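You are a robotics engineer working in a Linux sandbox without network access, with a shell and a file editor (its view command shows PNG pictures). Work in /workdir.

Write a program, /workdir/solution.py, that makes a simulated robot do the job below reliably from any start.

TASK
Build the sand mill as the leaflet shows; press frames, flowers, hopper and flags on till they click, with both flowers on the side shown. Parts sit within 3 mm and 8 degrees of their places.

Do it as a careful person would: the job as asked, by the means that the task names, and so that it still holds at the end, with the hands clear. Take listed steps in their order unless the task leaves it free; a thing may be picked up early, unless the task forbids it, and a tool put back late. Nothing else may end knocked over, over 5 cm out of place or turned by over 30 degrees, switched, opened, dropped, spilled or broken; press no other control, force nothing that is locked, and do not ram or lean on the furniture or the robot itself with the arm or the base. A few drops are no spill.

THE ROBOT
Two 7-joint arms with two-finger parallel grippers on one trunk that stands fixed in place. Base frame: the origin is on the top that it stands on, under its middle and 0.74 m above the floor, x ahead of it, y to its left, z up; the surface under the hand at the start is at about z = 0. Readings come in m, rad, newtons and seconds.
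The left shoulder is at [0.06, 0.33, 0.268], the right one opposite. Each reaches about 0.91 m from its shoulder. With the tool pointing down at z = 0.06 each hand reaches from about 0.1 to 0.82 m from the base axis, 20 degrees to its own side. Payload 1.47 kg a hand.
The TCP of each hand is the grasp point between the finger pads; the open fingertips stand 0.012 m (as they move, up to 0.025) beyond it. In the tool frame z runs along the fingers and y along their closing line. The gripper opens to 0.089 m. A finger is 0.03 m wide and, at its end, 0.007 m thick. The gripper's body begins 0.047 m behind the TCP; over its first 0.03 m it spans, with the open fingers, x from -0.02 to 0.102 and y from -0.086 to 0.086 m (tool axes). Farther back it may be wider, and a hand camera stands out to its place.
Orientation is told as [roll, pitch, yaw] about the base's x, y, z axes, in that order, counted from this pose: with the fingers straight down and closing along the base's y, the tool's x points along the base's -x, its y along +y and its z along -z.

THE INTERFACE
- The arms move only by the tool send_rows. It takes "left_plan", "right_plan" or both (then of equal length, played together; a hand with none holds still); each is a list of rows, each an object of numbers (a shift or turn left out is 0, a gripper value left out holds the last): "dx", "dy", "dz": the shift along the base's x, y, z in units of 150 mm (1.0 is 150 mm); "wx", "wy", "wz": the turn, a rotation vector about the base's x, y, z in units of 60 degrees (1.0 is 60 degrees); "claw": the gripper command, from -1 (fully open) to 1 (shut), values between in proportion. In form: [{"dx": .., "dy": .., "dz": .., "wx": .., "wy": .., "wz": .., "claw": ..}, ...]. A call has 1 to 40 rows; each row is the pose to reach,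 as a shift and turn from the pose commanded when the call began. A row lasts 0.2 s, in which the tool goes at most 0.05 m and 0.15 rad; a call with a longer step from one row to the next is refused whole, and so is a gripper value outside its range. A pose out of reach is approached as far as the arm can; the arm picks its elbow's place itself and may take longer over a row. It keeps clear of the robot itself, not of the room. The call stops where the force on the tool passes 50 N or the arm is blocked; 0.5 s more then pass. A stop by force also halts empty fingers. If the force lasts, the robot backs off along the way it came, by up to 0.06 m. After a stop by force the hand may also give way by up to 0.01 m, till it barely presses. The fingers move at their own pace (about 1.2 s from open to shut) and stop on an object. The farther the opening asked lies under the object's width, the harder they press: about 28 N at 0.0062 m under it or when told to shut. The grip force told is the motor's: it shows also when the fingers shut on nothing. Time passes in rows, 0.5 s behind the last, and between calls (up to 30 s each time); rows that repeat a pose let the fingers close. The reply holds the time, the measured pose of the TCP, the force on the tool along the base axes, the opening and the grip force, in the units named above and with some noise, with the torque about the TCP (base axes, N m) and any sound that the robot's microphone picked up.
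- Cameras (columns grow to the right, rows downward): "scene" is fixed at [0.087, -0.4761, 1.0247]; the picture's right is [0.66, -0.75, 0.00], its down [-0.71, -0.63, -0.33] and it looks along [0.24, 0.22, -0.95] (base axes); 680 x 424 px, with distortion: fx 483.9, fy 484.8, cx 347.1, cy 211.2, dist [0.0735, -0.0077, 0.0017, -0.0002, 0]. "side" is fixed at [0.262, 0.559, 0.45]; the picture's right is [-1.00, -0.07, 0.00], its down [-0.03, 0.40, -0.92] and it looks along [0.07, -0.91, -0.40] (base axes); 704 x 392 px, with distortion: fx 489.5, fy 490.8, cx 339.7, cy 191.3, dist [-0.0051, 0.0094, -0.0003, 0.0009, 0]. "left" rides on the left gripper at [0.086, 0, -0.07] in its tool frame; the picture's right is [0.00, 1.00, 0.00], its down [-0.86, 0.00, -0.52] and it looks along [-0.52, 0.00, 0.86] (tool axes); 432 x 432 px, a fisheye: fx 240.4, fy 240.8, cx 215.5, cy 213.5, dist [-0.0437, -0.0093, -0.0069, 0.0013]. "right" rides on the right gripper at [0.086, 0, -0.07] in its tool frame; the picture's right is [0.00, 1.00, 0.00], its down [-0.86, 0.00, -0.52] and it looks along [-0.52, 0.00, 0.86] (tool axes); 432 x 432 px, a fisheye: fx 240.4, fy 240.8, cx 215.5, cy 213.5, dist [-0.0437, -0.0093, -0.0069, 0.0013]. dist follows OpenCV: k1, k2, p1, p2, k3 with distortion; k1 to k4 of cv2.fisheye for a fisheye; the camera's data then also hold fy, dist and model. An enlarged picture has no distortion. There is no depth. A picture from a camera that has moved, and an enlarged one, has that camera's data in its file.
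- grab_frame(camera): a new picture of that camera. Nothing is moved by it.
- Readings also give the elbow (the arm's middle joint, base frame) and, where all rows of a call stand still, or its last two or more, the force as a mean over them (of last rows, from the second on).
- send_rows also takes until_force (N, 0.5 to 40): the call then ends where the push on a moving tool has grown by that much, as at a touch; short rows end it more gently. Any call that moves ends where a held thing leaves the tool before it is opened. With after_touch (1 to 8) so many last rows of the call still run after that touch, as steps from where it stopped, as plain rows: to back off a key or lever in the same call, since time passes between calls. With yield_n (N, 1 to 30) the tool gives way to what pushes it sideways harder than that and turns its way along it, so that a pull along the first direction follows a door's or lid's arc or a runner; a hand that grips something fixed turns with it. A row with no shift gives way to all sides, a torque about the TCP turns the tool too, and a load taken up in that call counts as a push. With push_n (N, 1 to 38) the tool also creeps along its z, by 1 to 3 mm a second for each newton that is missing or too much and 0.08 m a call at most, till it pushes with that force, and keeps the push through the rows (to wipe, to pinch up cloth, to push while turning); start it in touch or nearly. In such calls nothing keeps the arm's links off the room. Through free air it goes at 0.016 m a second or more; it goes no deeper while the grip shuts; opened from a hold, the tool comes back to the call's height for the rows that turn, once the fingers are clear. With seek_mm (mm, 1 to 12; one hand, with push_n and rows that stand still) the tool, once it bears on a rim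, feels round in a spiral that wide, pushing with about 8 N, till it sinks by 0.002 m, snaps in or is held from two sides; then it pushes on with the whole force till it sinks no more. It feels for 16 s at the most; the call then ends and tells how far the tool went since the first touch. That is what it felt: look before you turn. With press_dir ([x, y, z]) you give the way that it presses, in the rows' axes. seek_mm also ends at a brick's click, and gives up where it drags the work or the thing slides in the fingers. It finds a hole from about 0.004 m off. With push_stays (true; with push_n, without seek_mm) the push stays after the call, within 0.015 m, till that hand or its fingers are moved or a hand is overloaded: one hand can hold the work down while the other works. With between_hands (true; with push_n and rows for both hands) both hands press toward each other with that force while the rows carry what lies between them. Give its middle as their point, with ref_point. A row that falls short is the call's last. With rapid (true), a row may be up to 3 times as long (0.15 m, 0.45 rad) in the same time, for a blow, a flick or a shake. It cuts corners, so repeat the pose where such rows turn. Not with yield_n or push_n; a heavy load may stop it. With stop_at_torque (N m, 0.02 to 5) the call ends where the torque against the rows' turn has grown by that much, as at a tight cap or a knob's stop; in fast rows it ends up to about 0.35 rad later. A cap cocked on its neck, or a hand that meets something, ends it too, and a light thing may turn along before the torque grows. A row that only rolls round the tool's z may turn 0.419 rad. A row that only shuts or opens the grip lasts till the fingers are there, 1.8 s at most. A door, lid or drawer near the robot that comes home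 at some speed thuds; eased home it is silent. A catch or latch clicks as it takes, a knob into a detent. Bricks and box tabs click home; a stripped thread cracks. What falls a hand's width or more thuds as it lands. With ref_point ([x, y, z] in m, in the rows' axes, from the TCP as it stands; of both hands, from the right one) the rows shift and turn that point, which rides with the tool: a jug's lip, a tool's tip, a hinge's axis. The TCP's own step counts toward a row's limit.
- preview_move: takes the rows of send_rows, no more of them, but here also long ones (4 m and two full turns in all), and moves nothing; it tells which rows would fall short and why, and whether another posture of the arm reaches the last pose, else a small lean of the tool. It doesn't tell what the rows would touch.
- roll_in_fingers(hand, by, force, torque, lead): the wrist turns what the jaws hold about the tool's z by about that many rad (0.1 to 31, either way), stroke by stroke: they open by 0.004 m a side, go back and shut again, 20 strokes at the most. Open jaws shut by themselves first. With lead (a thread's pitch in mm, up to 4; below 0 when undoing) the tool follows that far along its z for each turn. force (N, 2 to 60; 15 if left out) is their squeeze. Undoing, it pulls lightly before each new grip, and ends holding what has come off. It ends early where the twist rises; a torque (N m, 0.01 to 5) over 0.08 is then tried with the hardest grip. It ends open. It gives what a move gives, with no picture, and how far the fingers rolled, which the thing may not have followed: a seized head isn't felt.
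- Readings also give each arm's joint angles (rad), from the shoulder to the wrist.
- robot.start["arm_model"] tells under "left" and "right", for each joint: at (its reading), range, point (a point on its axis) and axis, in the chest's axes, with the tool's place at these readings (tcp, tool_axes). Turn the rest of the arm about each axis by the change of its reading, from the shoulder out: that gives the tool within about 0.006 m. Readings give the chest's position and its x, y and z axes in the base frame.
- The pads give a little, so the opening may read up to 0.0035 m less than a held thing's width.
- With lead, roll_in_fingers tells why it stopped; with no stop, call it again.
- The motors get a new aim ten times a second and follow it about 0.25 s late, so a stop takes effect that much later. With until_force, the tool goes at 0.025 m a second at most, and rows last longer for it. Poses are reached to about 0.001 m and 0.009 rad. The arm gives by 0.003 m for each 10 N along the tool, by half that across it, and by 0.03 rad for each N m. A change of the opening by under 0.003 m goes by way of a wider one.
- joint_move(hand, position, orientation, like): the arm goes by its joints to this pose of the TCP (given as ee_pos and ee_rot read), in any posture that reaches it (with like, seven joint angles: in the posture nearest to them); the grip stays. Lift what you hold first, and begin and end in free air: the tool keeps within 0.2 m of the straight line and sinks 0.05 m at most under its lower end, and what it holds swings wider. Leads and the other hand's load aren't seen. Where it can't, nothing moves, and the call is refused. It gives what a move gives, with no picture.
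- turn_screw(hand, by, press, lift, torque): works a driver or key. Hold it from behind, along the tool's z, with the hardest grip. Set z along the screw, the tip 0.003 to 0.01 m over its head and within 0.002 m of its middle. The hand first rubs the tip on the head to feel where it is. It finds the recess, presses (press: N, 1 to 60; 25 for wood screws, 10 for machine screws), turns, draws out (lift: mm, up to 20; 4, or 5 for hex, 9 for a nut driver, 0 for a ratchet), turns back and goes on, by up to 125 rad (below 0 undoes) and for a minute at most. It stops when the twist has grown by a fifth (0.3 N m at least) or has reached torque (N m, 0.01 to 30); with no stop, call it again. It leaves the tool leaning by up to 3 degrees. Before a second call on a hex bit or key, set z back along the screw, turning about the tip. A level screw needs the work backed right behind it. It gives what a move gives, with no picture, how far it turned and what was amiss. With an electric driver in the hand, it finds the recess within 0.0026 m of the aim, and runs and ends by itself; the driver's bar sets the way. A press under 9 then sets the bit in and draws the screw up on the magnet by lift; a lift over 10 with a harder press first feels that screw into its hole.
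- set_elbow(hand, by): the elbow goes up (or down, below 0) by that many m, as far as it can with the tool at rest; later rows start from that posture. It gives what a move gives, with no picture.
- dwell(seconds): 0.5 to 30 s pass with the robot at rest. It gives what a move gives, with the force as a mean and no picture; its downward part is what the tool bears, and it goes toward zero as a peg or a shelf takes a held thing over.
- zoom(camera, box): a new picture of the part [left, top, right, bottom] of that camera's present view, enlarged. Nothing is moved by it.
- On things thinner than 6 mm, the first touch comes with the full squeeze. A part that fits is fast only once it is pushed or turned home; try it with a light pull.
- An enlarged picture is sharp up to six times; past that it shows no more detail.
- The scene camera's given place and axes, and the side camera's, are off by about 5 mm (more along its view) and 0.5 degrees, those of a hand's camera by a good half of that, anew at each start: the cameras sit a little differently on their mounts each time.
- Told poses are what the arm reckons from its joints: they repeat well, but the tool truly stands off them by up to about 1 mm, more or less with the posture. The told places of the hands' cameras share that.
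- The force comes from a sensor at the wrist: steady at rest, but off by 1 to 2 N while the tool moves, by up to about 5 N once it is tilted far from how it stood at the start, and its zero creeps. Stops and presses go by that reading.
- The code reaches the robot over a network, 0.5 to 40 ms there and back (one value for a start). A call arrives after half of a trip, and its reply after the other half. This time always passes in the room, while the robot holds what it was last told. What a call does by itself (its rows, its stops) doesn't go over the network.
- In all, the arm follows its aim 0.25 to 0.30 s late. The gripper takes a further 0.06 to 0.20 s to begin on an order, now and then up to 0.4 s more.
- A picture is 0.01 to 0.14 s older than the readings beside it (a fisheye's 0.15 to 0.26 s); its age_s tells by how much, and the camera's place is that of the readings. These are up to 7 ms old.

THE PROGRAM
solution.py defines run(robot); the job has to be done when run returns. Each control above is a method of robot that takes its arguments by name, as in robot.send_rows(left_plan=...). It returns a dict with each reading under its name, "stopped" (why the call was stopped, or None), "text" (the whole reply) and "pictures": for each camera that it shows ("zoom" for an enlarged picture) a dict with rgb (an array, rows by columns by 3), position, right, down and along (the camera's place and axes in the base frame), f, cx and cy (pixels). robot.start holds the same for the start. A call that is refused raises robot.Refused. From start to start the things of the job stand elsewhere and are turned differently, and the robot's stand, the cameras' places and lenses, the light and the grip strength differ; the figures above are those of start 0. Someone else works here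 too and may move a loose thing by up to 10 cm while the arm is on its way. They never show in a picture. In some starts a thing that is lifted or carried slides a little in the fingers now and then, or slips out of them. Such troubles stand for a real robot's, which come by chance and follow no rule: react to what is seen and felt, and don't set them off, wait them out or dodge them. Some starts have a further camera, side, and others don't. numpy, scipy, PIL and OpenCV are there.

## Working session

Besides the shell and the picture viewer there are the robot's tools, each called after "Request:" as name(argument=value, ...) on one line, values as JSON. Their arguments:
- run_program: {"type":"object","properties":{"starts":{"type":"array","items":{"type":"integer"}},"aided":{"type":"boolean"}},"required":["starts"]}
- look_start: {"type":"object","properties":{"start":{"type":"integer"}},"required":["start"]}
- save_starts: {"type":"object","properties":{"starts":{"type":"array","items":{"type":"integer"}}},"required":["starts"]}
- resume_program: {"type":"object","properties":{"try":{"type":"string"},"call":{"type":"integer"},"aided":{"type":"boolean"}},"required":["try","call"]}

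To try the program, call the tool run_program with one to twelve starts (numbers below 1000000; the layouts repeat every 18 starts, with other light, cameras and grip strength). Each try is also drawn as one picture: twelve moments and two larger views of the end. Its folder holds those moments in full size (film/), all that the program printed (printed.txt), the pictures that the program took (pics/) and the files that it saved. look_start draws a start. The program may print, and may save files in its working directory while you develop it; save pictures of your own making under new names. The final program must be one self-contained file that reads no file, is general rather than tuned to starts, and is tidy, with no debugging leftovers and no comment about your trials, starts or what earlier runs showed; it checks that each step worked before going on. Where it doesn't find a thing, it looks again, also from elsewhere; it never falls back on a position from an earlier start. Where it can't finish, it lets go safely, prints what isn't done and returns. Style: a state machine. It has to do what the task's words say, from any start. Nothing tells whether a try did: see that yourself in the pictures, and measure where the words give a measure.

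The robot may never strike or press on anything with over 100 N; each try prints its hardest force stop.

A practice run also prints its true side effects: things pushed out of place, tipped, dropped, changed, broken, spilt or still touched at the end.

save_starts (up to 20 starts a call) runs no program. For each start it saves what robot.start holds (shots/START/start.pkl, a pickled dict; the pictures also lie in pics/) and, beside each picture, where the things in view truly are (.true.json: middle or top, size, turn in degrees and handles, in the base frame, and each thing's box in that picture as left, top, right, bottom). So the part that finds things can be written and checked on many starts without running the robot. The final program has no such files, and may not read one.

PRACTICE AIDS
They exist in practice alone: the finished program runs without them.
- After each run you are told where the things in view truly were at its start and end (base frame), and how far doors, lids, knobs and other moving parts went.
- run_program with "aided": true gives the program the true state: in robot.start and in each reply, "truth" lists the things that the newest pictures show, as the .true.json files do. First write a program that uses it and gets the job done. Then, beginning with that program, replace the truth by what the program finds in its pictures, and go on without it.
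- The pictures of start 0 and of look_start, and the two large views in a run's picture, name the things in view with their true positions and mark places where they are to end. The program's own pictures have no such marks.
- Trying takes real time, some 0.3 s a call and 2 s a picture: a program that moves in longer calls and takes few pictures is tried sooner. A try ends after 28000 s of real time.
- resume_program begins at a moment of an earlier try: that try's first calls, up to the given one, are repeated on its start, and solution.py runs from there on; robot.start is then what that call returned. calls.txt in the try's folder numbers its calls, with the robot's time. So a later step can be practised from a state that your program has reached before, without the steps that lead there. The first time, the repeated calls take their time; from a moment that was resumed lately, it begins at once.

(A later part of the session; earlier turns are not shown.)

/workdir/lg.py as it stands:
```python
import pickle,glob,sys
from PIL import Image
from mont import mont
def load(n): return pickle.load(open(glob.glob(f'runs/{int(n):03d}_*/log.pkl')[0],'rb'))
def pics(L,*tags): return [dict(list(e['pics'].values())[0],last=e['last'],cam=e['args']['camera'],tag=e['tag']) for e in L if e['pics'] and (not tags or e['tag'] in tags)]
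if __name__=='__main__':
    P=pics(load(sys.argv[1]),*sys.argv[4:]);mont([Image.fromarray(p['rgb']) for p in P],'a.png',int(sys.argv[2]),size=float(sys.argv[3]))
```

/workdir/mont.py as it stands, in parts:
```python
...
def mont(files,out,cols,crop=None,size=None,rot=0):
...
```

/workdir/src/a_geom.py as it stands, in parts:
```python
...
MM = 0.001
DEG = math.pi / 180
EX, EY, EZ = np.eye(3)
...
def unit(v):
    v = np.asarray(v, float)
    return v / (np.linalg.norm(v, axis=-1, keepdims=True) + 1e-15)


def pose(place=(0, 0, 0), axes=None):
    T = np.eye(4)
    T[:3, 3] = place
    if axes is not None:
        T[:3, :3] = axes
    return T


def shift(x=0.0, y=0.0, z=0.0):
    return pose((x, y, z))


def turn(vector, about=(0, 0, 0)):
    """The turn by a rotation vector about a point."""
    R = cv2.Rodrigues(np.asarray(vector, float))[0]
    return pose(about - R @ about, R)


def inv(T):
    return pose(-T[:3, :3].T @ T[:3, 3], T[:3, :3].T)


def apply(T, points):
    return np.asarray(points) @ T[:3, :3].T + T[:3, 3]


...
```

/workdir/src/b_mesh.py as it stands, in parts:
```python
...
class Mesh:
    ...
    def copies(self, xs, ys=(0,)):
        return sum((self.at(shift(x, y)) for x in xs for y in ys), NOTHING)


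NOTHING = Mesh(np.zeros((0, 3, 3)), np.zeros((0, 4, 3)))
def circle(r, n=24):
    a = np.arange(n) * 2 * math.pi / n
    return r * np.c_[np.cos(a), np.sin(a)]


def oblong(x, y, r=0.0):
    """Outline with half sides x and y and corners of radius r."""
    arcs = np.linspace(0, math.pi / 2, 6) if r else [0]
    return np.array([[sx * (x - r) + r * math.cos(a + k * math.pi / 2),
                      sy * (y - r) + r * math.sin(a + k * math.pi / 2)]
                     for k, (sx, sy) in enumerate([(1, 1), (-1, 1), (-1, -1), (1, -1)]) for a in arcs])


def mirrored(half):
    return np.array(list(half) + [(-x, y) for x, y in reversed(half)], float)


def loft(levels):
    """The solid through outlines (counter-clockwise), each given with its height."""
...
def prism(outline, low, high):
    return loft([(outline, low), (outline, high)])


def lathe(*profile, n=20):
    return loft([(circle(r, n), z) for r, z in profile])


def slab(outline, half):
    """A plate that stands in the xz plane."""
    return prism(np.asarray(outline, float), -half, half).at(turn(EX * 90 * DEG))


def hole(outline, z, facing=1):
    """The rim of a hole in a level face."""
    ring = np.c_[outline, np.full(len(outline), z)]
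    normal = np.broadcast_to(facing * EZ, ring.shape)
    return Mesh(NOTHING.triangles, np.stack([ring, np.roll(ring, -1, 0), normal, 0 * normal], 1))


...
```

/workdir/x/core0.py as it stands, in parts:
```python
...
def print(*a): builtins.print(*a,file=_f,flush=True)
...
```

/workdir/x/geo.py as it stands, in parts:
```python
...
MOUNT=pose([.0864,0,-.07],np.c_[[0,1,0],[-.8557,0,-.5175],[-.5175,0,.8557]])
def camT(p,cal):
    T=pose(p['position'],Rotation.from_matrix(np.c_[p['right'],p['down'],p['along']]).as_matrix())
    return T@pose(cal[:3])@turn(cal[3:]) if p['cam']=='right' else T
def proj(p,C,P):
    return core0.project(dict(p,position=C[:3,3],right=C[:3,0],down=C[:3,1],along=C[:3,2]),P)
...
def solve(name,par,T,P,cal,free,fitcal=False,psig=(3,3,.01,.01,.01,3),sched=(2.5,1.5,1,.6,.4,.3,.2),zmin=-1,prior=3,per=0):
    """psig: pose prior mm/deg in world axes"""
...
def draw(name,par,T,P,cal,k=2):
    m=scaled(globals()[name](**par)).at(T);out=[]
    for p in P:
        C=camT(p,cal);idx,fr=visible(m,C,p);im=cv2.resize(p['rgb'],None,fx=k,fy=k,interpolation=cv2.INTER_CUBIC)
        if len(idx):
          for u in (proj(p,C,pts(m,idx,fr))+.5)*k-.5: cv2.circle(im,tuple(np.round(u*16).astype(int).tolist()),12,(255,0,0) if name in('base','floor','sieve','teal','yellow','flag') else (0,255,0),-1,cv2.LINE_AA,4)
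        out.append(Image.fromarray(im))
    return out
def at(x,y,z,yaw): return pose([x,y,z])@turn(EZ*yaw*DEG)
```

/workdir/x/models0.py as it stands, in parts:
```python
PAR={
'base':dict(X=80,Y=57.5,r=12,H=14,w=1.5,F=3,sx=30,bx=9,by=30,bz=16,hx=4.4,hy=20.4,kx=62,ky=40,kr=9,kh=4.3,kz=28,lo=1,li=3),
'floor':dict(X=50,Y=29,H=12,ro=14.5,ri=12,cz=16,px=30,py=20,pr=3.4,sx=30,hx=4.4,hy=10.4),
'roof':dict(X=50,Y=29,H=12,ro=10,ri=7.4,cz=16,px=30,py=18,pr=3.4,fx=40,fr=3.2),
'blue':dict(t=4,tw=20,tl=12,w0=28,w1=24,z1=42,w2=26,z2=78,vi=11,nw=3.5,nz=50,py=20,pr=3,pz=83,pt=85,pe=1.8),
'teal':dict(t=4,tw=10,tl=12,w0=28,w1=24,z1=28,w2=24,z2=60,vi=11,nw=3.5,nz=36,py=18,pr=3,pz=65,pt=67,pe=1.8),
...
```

View /workdir/a.png

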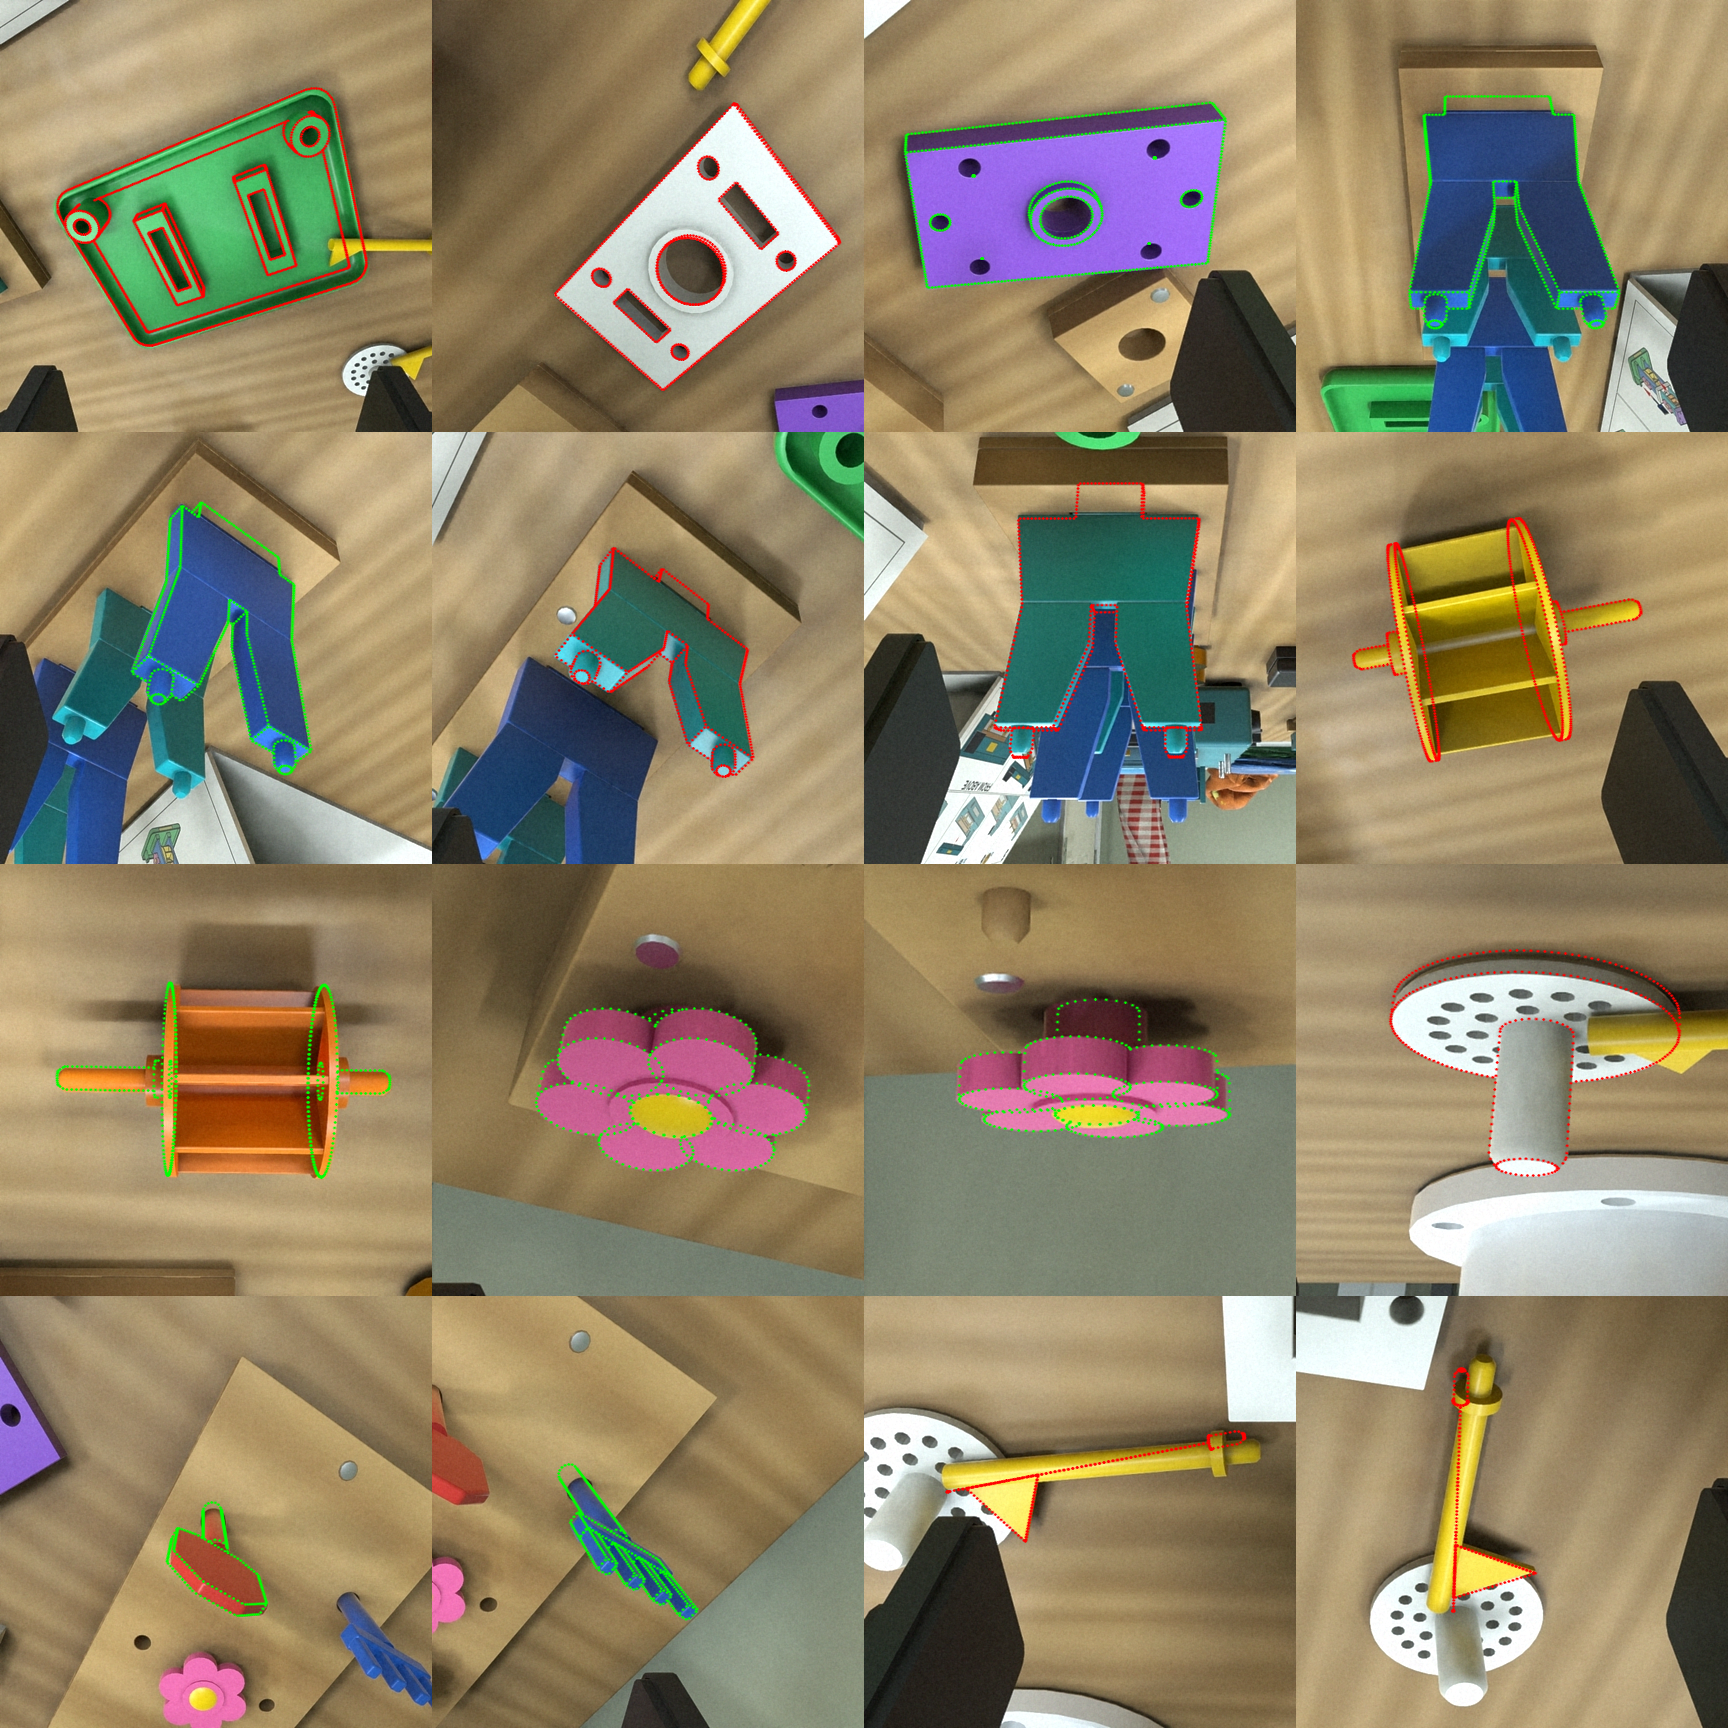

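```bash
cd /workdir && cat >> x/models0.py <<'E'
PAR['base'].update(H=13.5,w=1.5,F=4,lo=1,li=3)
PAR['floor'].update(ro=16,ri=13,py=21,pr=3.6,hy=11.4)
PAR['roof'].update(ro=12,ri=8.5,py=21,pr=3.6,fx=42,fr=3.4)
PAR['blue'].update(z1=36,w2=28,z2=79,vi=12,nw=3.6,nz=47.5,py=21,pz=84,pt=86)
PAR['teal'].update(tw=11,z1=27,w2=28,z2=61,vi=12,nw=3.6,nz=38.5,py=21,pz=66,pt=68)
for n,R in(('yellow',32),('orange',24)):PAR[n].update(R=R,hr=6.5,hz=25,s=36,l=47)
PAR['flower'].update(hr=7.5,p0=9,p1=14,pc=12.7,pr=7.3,top=15,dr=6,cr=9)
def flower(hr,p0,p1,pc,pr,top,dr,cr):
    m=prism(circle(hr),0,p0)+hole(circle(dr),top)+prism(circle(cr),p1,top)
    a0=math.pi/6+math.asin(pc/2/pr)
    o=np.array([[pc*math.cos(b)+pr*math.cos(a+b),pc*math.sin(b)+pr*math.sin(a+b)] for b in np.arange(6)*np.pi/3 for a in np.linspace(-a0,a0,10)[:-1]])
    return m+prism(o,p0,p1)
PAR['sieve'].update(R=25,t=3,kr=6.5,ke=5)
PAR['flag'].update(p0=46,p1=66,pm=50,pl=24,pr=3.8,H=72)
PAR['finger']=dict(y=44.4,x=15,tip=12,t=7,L=37,c=2)
def finger(y,x,tip,t,L,c): return slab(mirrored([(x-c,tip-L),(x,tip-L+c),(x,tip-c),(x-c,tip)]),t/2).copies((0,),(-y-t/2,y+t/2))
E
cat > x/g1.py <<'E'
exec(open('x/geo.py').read())
P=pics(load(4),'base');L=load(5);ps=(1,1,.01,.01,.01,.3)
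par,T,cal=solve('base',PAR['base'],at(.35,-.245,0,-89),P,np.zeros(6),['H','F','lo','li'],True,sched=(3,2,1.5,1,.5,.3,.2),psig=ps,per=.3,prior=.3)
pickle.dump(cal,open('x/cal0.pkl','wb'))
out=draw('base',par,T,[P[5]],cal,1)
def bp(p,u,v,z):
    C=camT(p,cal);d=C[:3,:3]@[(u-p['cx'])/p['f'],(v-p['cy'])/p['f'],1];return C[:3,3]+d*(z-C[2,3])/d[2]
p=pics(L,'flag')[1];tip,col,top,pa,pb,pc_=[bp(p,u,v,.006) for u,v in[(397,155),(361,158),(80,181),(172,184),(104,190),(162,243)]]
ax=unit(top-tip);ey=unit(pc_-tip-ax*((pc_-tip)@ax));TF=pose(col,np.c_[np.cross(ey,ax),ey,ax]);print(np.round(apply(inv(TF),[tip,top,pa,pb,pc_])*1e3,1))
hp=pics(L,'hopper');h=bp(hp[3],161,90,0);print(h)
W=lambda x,y,z,yaw:at(x,y,z,yaw)@turn(EX*-90*DEG)@shift(z=-.0055)
for n,tag,T,ps,zmin,show in[('floor','floor',at(.265,-.455,0,-90),None,-1,[0]),('roof','roof',at(.382,-.444,0,57),None,-1,[0]),
  ('orange','orange',W(.269,.058,.024,180),(3,3,1,.01,.01,3),-1,[0]),
  ('flower','flower2',at(.27,-.613,.022,-90),None,-1,[4,5]),('sieve','sieve',at(.208,-.321,0,0),None,-1,[3]),
  ('hopper','hopper',at(*h,0),None,-1,[3,1,0]),
  ('flag','flag',TF,(1,1,1,3,3,3),-1,[1,2])]:
    P=pics(L,tag)
    par,T,_=solve(n,PAR[n],T,P,cal,[],psig=ps or (2,2,.01,.01,.01,2),zmin=zmin,sched=(2,1,.7))
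    par,T,_=solve(n,PAR[n],T,P,cal,list(PAR[n]),psig=ps or (2,2,.01,.01,.01,2),zmin=zmin,per=.25,sched=(2,1.5,1,.7,.5,.3,.2) if n=='hopper' else(.8,.6,.4,.3,.2),prior=1)
    out+=draw(n,par,T,[P[i] for i in show],cal,1)
F=[p for p in pics(L,'fingers') if 'dist' not in p]
for p,tip in zip(F,[12,18,21,23,24.5,24.5]):
    T=camT(p,np.zeros(6))@inv(MOUNT);print(p['last']['right_width'])
    par,T,_=solve('finger',dict(PAR['finger'],y=p['last']['right_width']*500,tip=tip),T,[p],cal,['y','tip'],psig=(.001,.3,.001,.001,.001,.001),sched=(1,.7,.5,.3,.2))
    if tip in(12,18,21,23):out+=draw('finger',par,T,[p],cal,1)
mont(out,'a.png',4)
E
time python3 x/g1.py | grep -v ^per
```

```text
base inl 0.89 rms 0.59 pos [ 350.57 -245.1    -0.  ] [  0.     0.   -88.93]
    {'X': 80.0, 'Y': 57.5, 'r': 12.0, 'H': 11.92, 'w': 1.5, 'F': 4.34, 'sx': 30.0, 'bx': 9.0, 'by': 30.0, 'bz': 16.0, 'hx': 4.4, 'hy': 20.4, 'kx': 62.0, 'ky': 40.0, 'kr': 9.0, 'kh': 4.3, 'kz': 28.0, 'lo': 1.16, 'li': 4.28}
cal [-0.559 -1.065 -2.866 -0.494 -0.144  0.091]
[[ 0.  -0.  -9.3]
 [ 0.  -0.  74. ]
 [ 0.   3.4 50.4]
 [ 0.   3.5 68.7]
 [ 0.  23.4 58.9]]
[ 0.15241045 -0.47730696  0.        ]
floor inl 0.99 rms 0.62 pos [ 265.01 -454.7    -0.  ] [ -0.    -0.   -90.12]
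    {'X': 50.0, 'Y': 29.0, 'H': 12.0, 'ro': 16.0, 'ri': 13.0, 'cz': 16.0, 'px': 30.0, 'py': 21.0, 'pr': 3.6, 'sx': 30.0, 'hx': 4.4, 'hy': 11.4}
floor inl 0.95 rms 0.34 pos [ 264.97 -454.68   -0.  ] [ -0.    -0.   -90.13]
    {'X': 50.08, 'Y': 29.07, 'H': 11.43, 'ro': 16.1, 'ri': 12.91, 'cz': 15.54, 'px': 30.09, 'py': 21.08, 'pr': 3.68, 'sx': 30.09, 'hx': 4.54, 'hy': 11.51}
roof inl 0.99 rms 0.66 pos [ 382.27 -443.71    0.  ] [-0.   -0.   56.73]
    {'X': 50.0, 'Y': 29.0, 'H': 12.0, 'ro': 12.0, 'ri': 8.5, 'cz': 16.0, 'px': 30.0, 'py': 21.0, 'pr': 3.6, 'fx': 42.0, 'fr': 3.4}
roof inl 0.96 rms 0.42 pos [ 382.25 -443.63    0.  ] [-0.   -0.   56.71]
    {'X': 50.03, 'Y': 29.01, 'H': 11.76, 'ro': 11.85, 'ri': 8.65, 'cz': 15.76, 'px': 30.04, 'py': 21.05, 'pr': 3.62, 'fx': 42.07, 'fr': 3.51}
orange inl 0.98 rms 1.13 pos [268.63  64.14  22.46] [-90.    -0.   179.42]
    {'R': 24.0, 'w': 19.0, 'd': 2.0, 'hr': 6.5, 'hz': 25.0, 'ar': 3.0, 's': 36.0, 'l': 47.0}
orange inl 0.89 rms 0.44 pos [268.69  64.18  22.61] [-90.    -0.   179.43]
    {'R': 24.01, 'w': 19.15, 'd': 2.08, 'hr': 6.49, 'hz': 24.97, 'ar': 2.93, 's': 36.19, 'l': 47.26}
flower inl 0.97 rms 1.82 pos [ 269.92 -612.13   22.  ] [ -0.    -0.   -90.27]
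    {'hr': 7.5, 'p0': 9.0, 'p1': 14.0, 'pc': 12.7, 'pr': 7.3, 'top': 15.0, 'dr': 6.0, 'cr': 9.0}
flower inl 0.95 rms 0.46 pos [ 269.9 -612.1   22. ] [  0.    -0.   -90.35]
    {'hr': 7.39, 'p0': 9.03, 'p1': 14.15, 'pc': 12.79, 'pr': 7.31, 'top': 15.11, 'dr': 6.01, 'cr': 9.05}
sieve inl 0.91 rms 2.44 pos [ 208.44 -320.36    0.  ] [0.   0.   0.13]
    {'R': 25.0, 't': 3.0, 'kr': 6.5, 'kz': 26.0, 'kt': 28.0, 'ke': 5.0}
sieve inl 0.84 rms 0.66 pos [ 208.54 -320.53    0.  ] [-0.    0.   -0.65]
    {'R': 25.3, 't': 3.8, 'kr': 6.53, 'kz': 25.96, 'kt': 27.8, 'ke': 5.13}
hopper inl 0.75 rms 1.43 pos [ 154.6  -476.03   -0.  ] [ 0.    0.   -0.18]
    {'r0': 7.0, 'z0': 10.0, 'r1': 12.0, 'R': 28.0, 'z1': 34.0, 'H': 50.0, 'ri': 26.0, 'lz': 38.0, 'lr': 20.0}
hopper inl 0.81 rms 0.49 pos [ 150.82 -477.32   -0.  ] [-0.    0.   -0.15]
    {'r0': 7.54, 'z0': 8.96, 'r1': 13.42, 'R': 29.17, 'z1': 31.26, 'H': 47.15, 'ri': 26.58, 'lz': 35.25, 'lr': 20.38}
flag inl 0.88 rms 1.45 pos [ 222.3  -402.56    5.72] [ 74.38  83.67 168.7 ]
    {'r': 3.0, 'tl': 9.0, 'cr': 5.5, 'ch': 3.0, 'H': 72.0, 'p0': 46.0, 'p1': 66.0, 'pl': 24.0, 'pm': 50.0, 'pt': 0.7, 'pr': 3.8}
flag inl 0.82 rms 0.53 pos [ 222.41 -402.76    5.91] [ 83.31  78.42 178.11]
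    {'r': 2.97, 'tl': 8.92, 'cr': 5.72, 'ch': 3.07, 'H': 72.18, 'p0': 47.9, 'p1': 67.27, 'pl': 25.59, 'pm': 52.4, 'pt': 0.91, 'pr': 3.3}
0.0888
finger inl 0.78 rms 0.63 pos [329.85 -98.94 201.22] [-1.7998e+02 -1.2000e-01  2.0000e-02]
    {'y': 45.05, 'x': 15.0, 'tip': 11.11, 't': 7.0, 'L': 37.0, 'c': 2.0}
0.0699
finger inl 0.84 rms 0.63 pos [329.75 -98.91 200.31] [-1.7997e+02 -1.3000e-01  4.0000e-02]
    {'y': 35.62, 'x': 15.0, 'tip': 18.02, 't': 7.0, 'L': 37.0, 'c': 2.0}
0.0499
finger inl 0.81 rms 0.55 pos [329.75 -98.9  200.32] [-1.7997e+02 -1.2000e-01  4.0000e-02]
    {'y': 25.39, 'x': 15.0, 'tip': 21.92, 't': 7.0, 'L': 37.0, 'c': 2.0}
0.0299
finger inl 0.87 rms 0.50 pos [329.75 -99.01 200.31] [-1.7997e+02 -1.3000e-01  4.0000e-02]
    {'y': 15.3, 'x': 15.0, 'tip': 23.63, 't': 7.0, 'L': 37.0, 'c': 2.0}
0.0099
finger inl 0.85 rms 0.59 pos [329.75 -98.89 200.32] [-1.7997e+02 -1.2000e-01  4.0000e-02]
    {'y': 5.11, 'x': 15.0, 'tip': 26.22, 't': 7.0, 'L': 37.0, 'c': 2.0}
0.0
finger inl 0.85 rms 0.51 pos [329.75 -99.01 200.32] [-1.7997e+02 -1.2000e-01  4.0000e-02]
    {'y': -0.92, 'x': 15.0, 'tip': 23.35, 't': 7.0, 'L': 37.0, 'c': 2.0}
real	0m8.076s
user	0m13.037s
sys	0m0.195s
```

View /workdir/a.png

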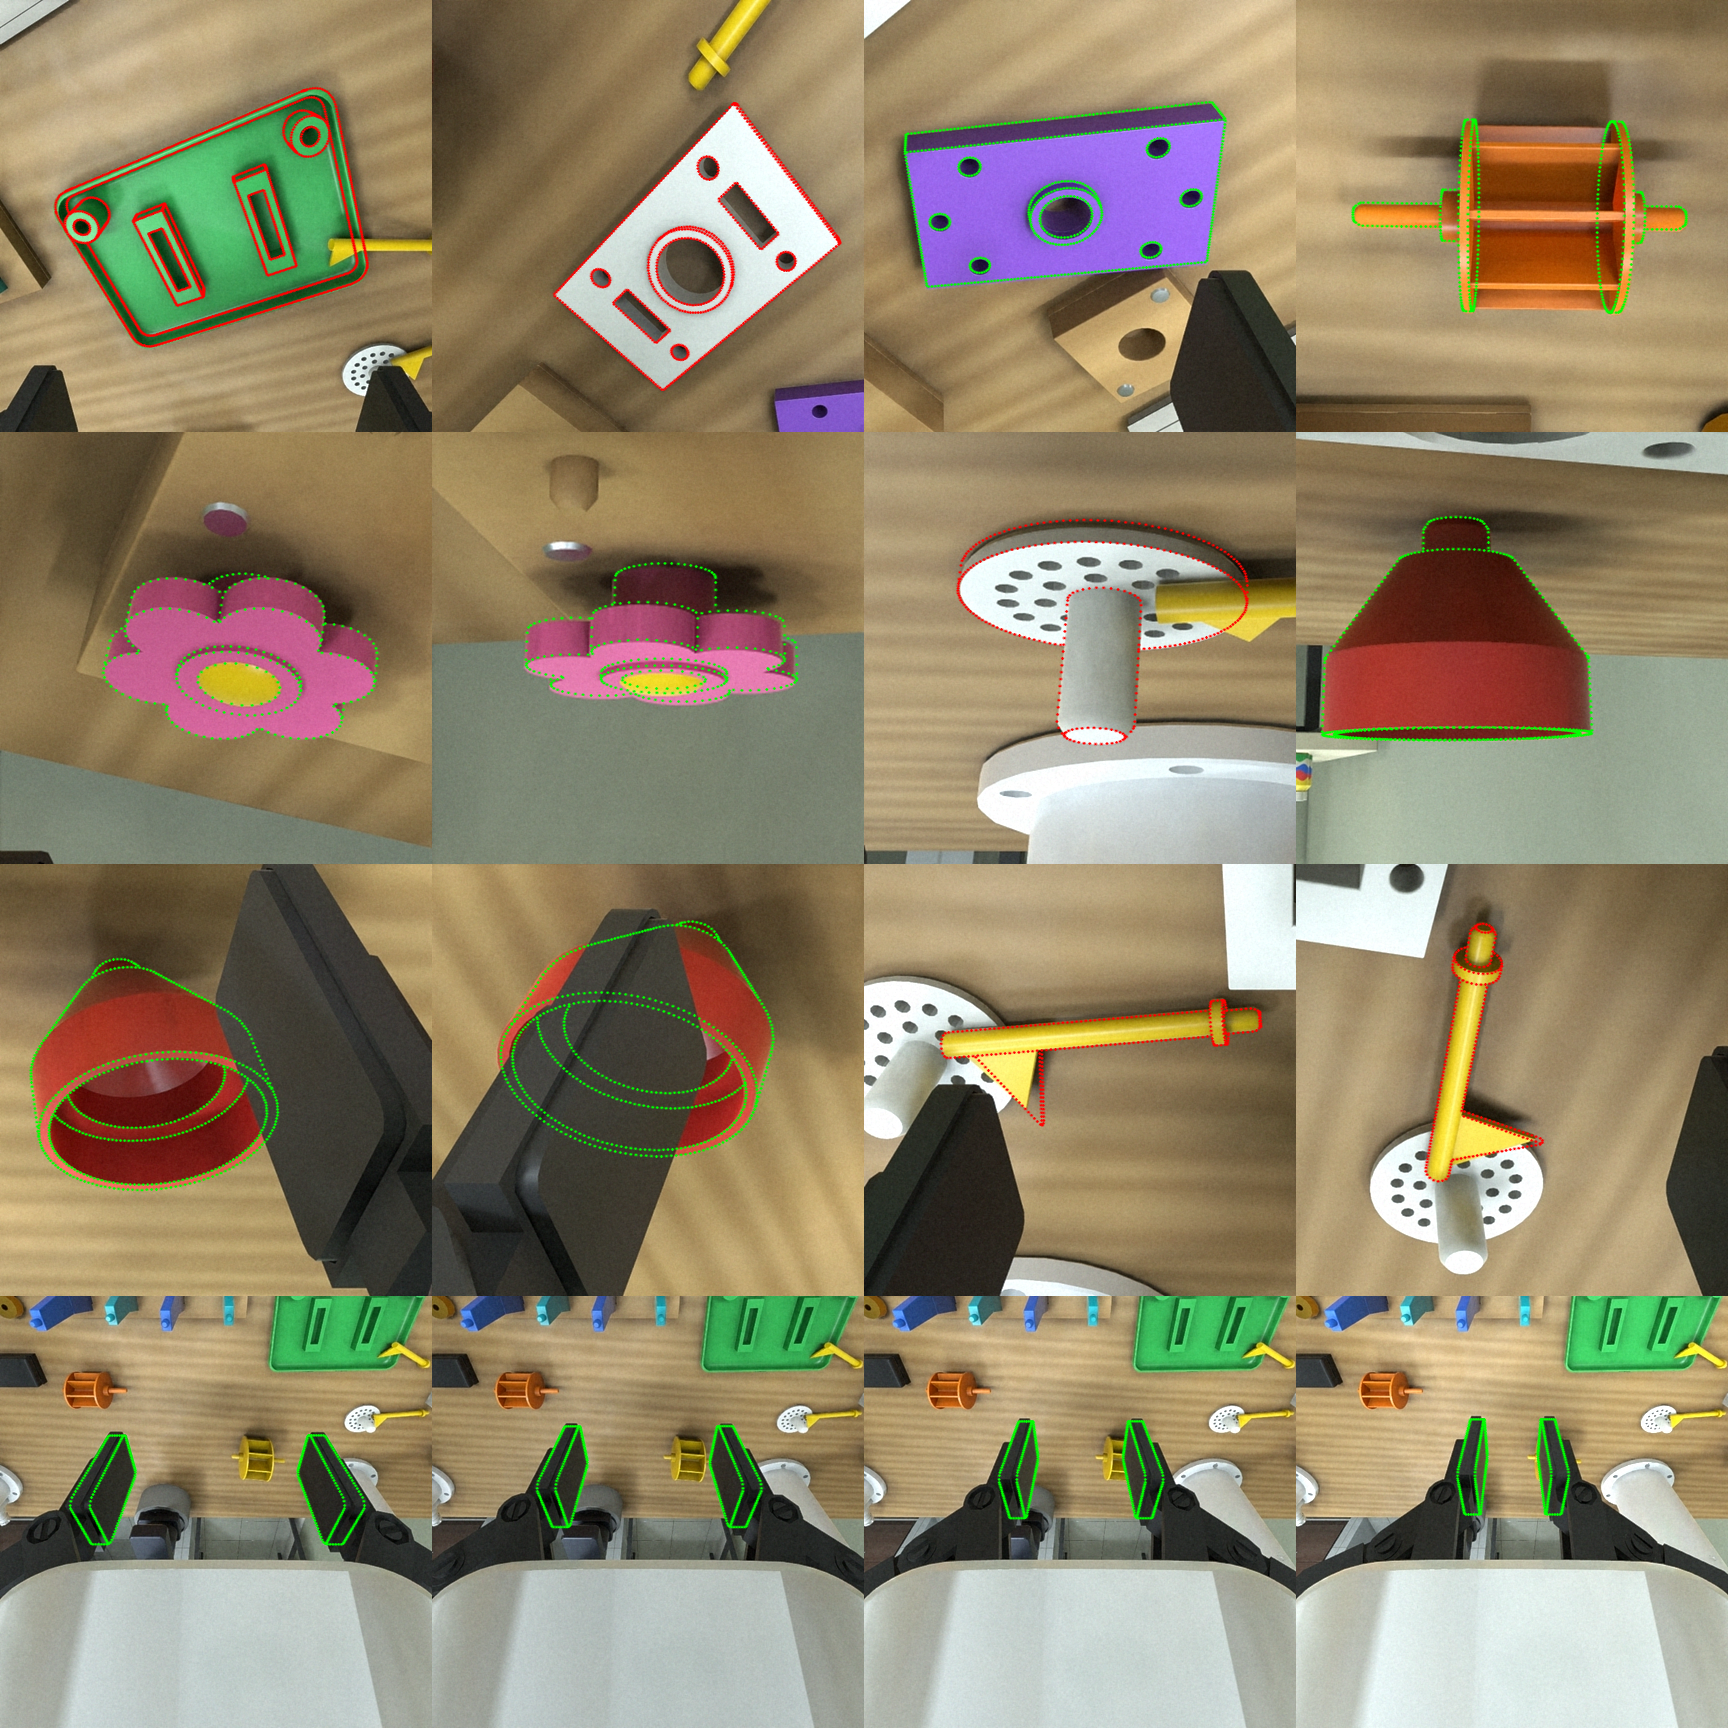

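```bash
cd /workdir && cat > src/c_parts.py <<'E'
# ---------------------------------------------------------------------------
# The kit's parts, drawn in millimetres. Each part's origin is where it seats.
# ---------------------------------------------------------------------------

def in_metres(mesh):
    return Mesh(mesh.triangles * MM, mesh.edges * np.array([MM, MM, 1, 1])[:, None])


def base_mesh():
    wall = [(1.1, 0), (0, 10.5), (0.45, 11.55), (1.5, 12), (2.55, 11.55), (3, 10.5), (3.3, 5.5), (3.9, 4.4), (5, 4)]
    tray = loft([(oblong(80 - d, 57.5 - d, 12 - d), z) for d, z in wall])
    slot = prism(oblong(9, 30), 4, 16) + hole(oblong(4.45, 20.45), 16)
    socket = prism(circle(9), 4, 28) + hole(circle(4.3), 28)
    return tray + slot.copies((-30, 30)) + socket.copies((-62, 62), (40,))


def frame_mesh(tenon, notch, top):
    outline = mirrored([(tenon, -11), (tenon, 0), (27.7, 0), (23.7, notch), (27.7, top),
                        (11.9, top), (3.7, notch + 11.5), (3.7, notch)])
    peg = lathe((2.95, top), (2.95, top + 5), (1.8, top + 7), n=12)
    return slab(outline, 3.8) + peg.copies((-21, 21))


def wheel_mesh(r):
    discs = prism(circle(r, 32), -19, -17) + prism(circle(r, 32), 17, 19)
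    paddles = Mesh(prism(circle(r - 2, 8), -17, 17).triangles, NOTHING.edges)
    short_end = lathe((2, -36), (3, -34.5), (3, -25), (6.5, -25), (6.5, -19), n=16)
    long_end = lathe((6.5, 19), (6.5, 25), (3, 25), (3, 45.5), (2, 47), n=16)
    return discs + paddles + short_end + long_end


def plate_mesh(collar, bore, opening, opening_x):
    mesh = prism(oblong(50, 29), 0, 12) + prism(circle(collar), 12, 16)
    for z, collar_z, facing in ((12, 16, 1), (0, 0, -1)):
        mesh += hole(circle(bore), collar_z, facing) + hole(opening, z, facing).copies((-opening_x, opening_x))
        mesh += hole(circle(3.65, 12), z, facing).copies((-30, 30), (-21, 21))
    return mesh


def flower_mesh():
    petal = np.linspace(-90 * DEG, 90 * DEG, 9)[:-1]
    outline = np.array([[12.75 * math.cos(b) + 7.3 * math.cos(a + b), 12.75 * math.sin(b) + 7.3 * math.sin(a + b)]
                        for b in np.arange(6) * 60 * DEG for a in petal])
    return prism(circle(7.4), 0, 9) + prism(outline, 9, 14) + prism(circle(9), 14, 15) + hole(circle(6), 15)


def hopper_mesh():
    return lathe((6.8, 0), (7.8, 1.5), (7.8, 9), (13.4, 9), (29.1, 31.2), (29.1, 47), (26.6, 47),
                 (26.6, 35.2), (20.5, 35.2), (4.5, 9), n=32)


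def sieve_mesh():
    return prism(circle(25, 32), 0, 3.5) + lathe((6.5, 3.5), (6.5, 26), (5.1, 28), n=16)


def flag_mesh():
    pole = lathe((2, -9), (3, -7.5), (3, 0), (5.6, 0), (5.6, 3), (3.4, 3), (3.4, 72), n=16)
    return pole + slab([(2, 48.5), (25, 58.5), (2, 68.5)], 0.7).at(turn(EZ * 90 * DEG))


def spade_mesh():
    blade = slab(mirrored([(7.8, 58.8), (14.5, 64), (14.5, 87.5), (6, 98)]), 1.9)
    return lathe((2.8, 0), (3.8, 1.5), (3.8, 58.8), n=16) + blade


def rake_mesh():
    head = prism(oblong(15.9, 1.9), 59.7, 70.2) + prism(oblong(1.8, 1.9), 70.2, 88).copies(np.linspace(-14, 14, 4))
    return lathe((2.8, 0), (3.8, 1.5), (3.8, 59.7), n=16) + head


E
cat > x/col.py <<'E'
exec(open('x/geo.py').read()+open('src/c_parts.py').read())
import glob
M={'green mill base':(base_mesh(),0),'white mill floor':(plate_mesh(16,13,oblong(4.4,11.4),30),0),'purple mill roof':(plate_mesh(16,13,oblong(4.4,11.4),30),0),
'tall blue frame':(frame_mesh(20,36,79).at(turn(EZ*90*DEG)),.017),'short teal frame':(frame_mesh(11,27,61).at(turn(EZ*90*DEG)),.017),'pink flower':(flower_mesh(),.022),'red toy spade':(spade_mesh(),.004),
'yellow mill wheel':(wheel_mesh(32).at(turn(EX*-90*DEG)@shift(z=-5.5)),.031),'orange mill wheel':(wheel_mesh(24).at(turn(EX*-90*DEG)@shift(z=-5.5)),.023)}
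out=[];R={}
for cam in('left','right','scene'):
  for i in range(18):
    s=pickle.load(open(f'shots/{i}/start.pkl','rb'));p=dict(s['pictures'][cam],cam='x');C=camT(p,0);rgb=p['rgb']
    hsv=cv2.cvtColor(rgb.astype(np.float32)/255,cv2.COLOR_RGB2HSV)
    g=np.array([[x,y,0] for x in np.arange(.1,.45,.01) for y in np.arange(-.4,.4,.01)]);uv=np.round(proj(p,C,g)).astype(int)
    k=(uv>0).all(1)&(uv<rgb.shape[1::-1]).all(1);c=rgb[uv[k,1],uv[k,0]].astype(float);h=hsv[uv[k,1],uv[k,0]]
    k=(h[:,0]>15)&(h[:,0]<50)&(h[:,1]>.25);wood=np.median(c[k]/c[k].sum(1)[:,None],0);wv=np.median(h[k,2])
    R.setdefault('wood',[]).append(np.median(h[k],0).tolist()*2)
    n=rgb*(np.array([.435,.335,.23])/wood);hs2=cv2.cvtColor(n.astype(np.float32)/255,cv2.COLOR_RGB2HSV);hs2[...,2]/=wv
    for t in json.load(open(f'shots/{i}/pics/000_{cam}.true.json'))['things']:
        if t['name'] not in M or 'box' not in t: continue
        m,z=M[t['name']];tr=in_metres(m).at(at(*t['centre'][:2],z,t['yaw'])).triangles
        mask=np.zeros(rgb.shape[:2],np.uint8)
        for q in proj(p,C,tr.reshape(-1,3)).reshape(-1,3,2): cv2.fillConvexPoly(mask,np.round(q).astype(np.int32),1)
        mask=cv2.erode(mask,np.ones((5,5)))>0
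        if mask.sum()>20 and np.median(hsv[mask][:,2])>.15: R.setdefault(t['name'],[]).append(np.r_[np.median(hsv[mask],0),np.median(hs2[mask],0)])
    if cam=='right' and i<12: out.append(Image.fromarray(rgb))
np.set_printoptions(suppress=True,linewidth=200,precision=2)
for n,v in R.items():
    v=np.array(v);print(n,len(v),*[np.percentile(v[:,k],[3,15,50,85,97]) for k in range(6)],sep='  ')
mont(out,'a.png',4,size=.8)
E
python3 x/col.py
```

```text
wood  54  [29.98 31.58 33.35 35.56 37.8 ]  [0.39 0.42 0.46 0.5  0.55]  [0.41 0.47 0.58 0.65 0.7 ]  [29.98 31.58 33.35 35.56 37.8 ]  [0.39 0.42 0.46 0.5  0.55]  [0.41 0.47 0.58 0.65 0.7 ]
green mill base  53  [108.88 124.2  128.   131.18 134.34]  [0.41 0.47 0.58 0.64 0.67]  [0.35 0.43 0.5  0.6  0.66]  [121.32 125.16 127.31 129.33 130.63]  [0.4  0.44 0.57 0.63 0.66]  [0.78 0.8  0.86 0.95 1.09]
white mill floor  43  [ 32.58  38.92  44.21  72.69 155.12]  [0.02 0.04 0.08 0.12 0.22]  [0.58 0.63 0.82 0.92 0.99]  [21.61 26.98 30.83 35.06 38.11]  [0.05 0.08 0.09 0.12 0.14]  [1.1  1.3  1.44 1.59 1.63]
purple mill roof  52  [261.15 264.95 270.54 274.98 281.41]  [0.31 0.39 0.53 0.57 0.58]  [0.45 0.5  0.61 0.77 0.85]  [269.11 270.03 271.87 274.99 277.54]  [0.29 0.39 0.54 0.57 0.59]  [0.89 1.02 1.11 1.21 1.3 ]
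orange mill wheel  33  [20.72 21.24 23.48 24.   24.96]  [0.75 0.8  0.9  0.94 0.96]  [0.36 0.38 0.48 0.56 0.62]  [20.45 21.47 22.34 23.36 23.79]  [0.77 0.82 0.9  0.94 0.96]  [0.76 0.82 0.88 0.95 1.06]
tall blue frame  83  [ 27.51 175.99 222.5  230.   241.71]  [0.19 0.26 0.38 0.56 0.63]  [0.22 0.27 0.32 0.39 0.51]  [ 28.88 185.09 225.45 234.05 243.77]  [0.2  0.27 0.39 0.55 0.6 ]  [0.47 0.5  0.56 0.71 0.91]
short teal frame  81  [ 40.16 113.33 165.88 176.4  199.07]  [0.24 0.32 0.42 0.59 0.67]  [0.23 0.27 0.33 0.39 0.49]  [ 40.68 121.25 167.43 180.48 199.03]  [0.23 0.31 0.41 0.58 0.66]  [0.44 0.47 0.56 0.73 0.87]
yellow mill wheel  38  [39.13 41.81 43.8  45.63 46.99]  [0.28 0.87 0.94 0.97 0.98]  [0.3  0.36 0.45 0.56 0.64]  [38.38 41.2  42.53 43.53 43.83]  [0.31 0.86 0.94 0.97 0.98]  [0.66 0.71 0.79 0.89 1.21]
pink flower  81  [246.82 334.63 338.09 342.58 346.45]  [0.47 0.51 0.54 0.57 0.6 ]  [0.55 0.65 0.8  0.91 0.97]  [ 99.74 337.81 339.22 340.56 342.17]  [0.5  0.53 0.56 0.58 0.58]  [1.18 1.27 1.39 1.52 1.63]
red toy spade  30  [ 5.15  7.85 10.44 16.23 30.64]  [0.55 0.65 0.77 0.8  0.83]  [0.39 0.46 0.59 0.7  0.74]  [ 4.35  7.64 10.24 15.17 28.88]  [0.52 0.66 0.77 0.8  0.83]  [0.88 0.95 1.01 1.15 1.26]
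```

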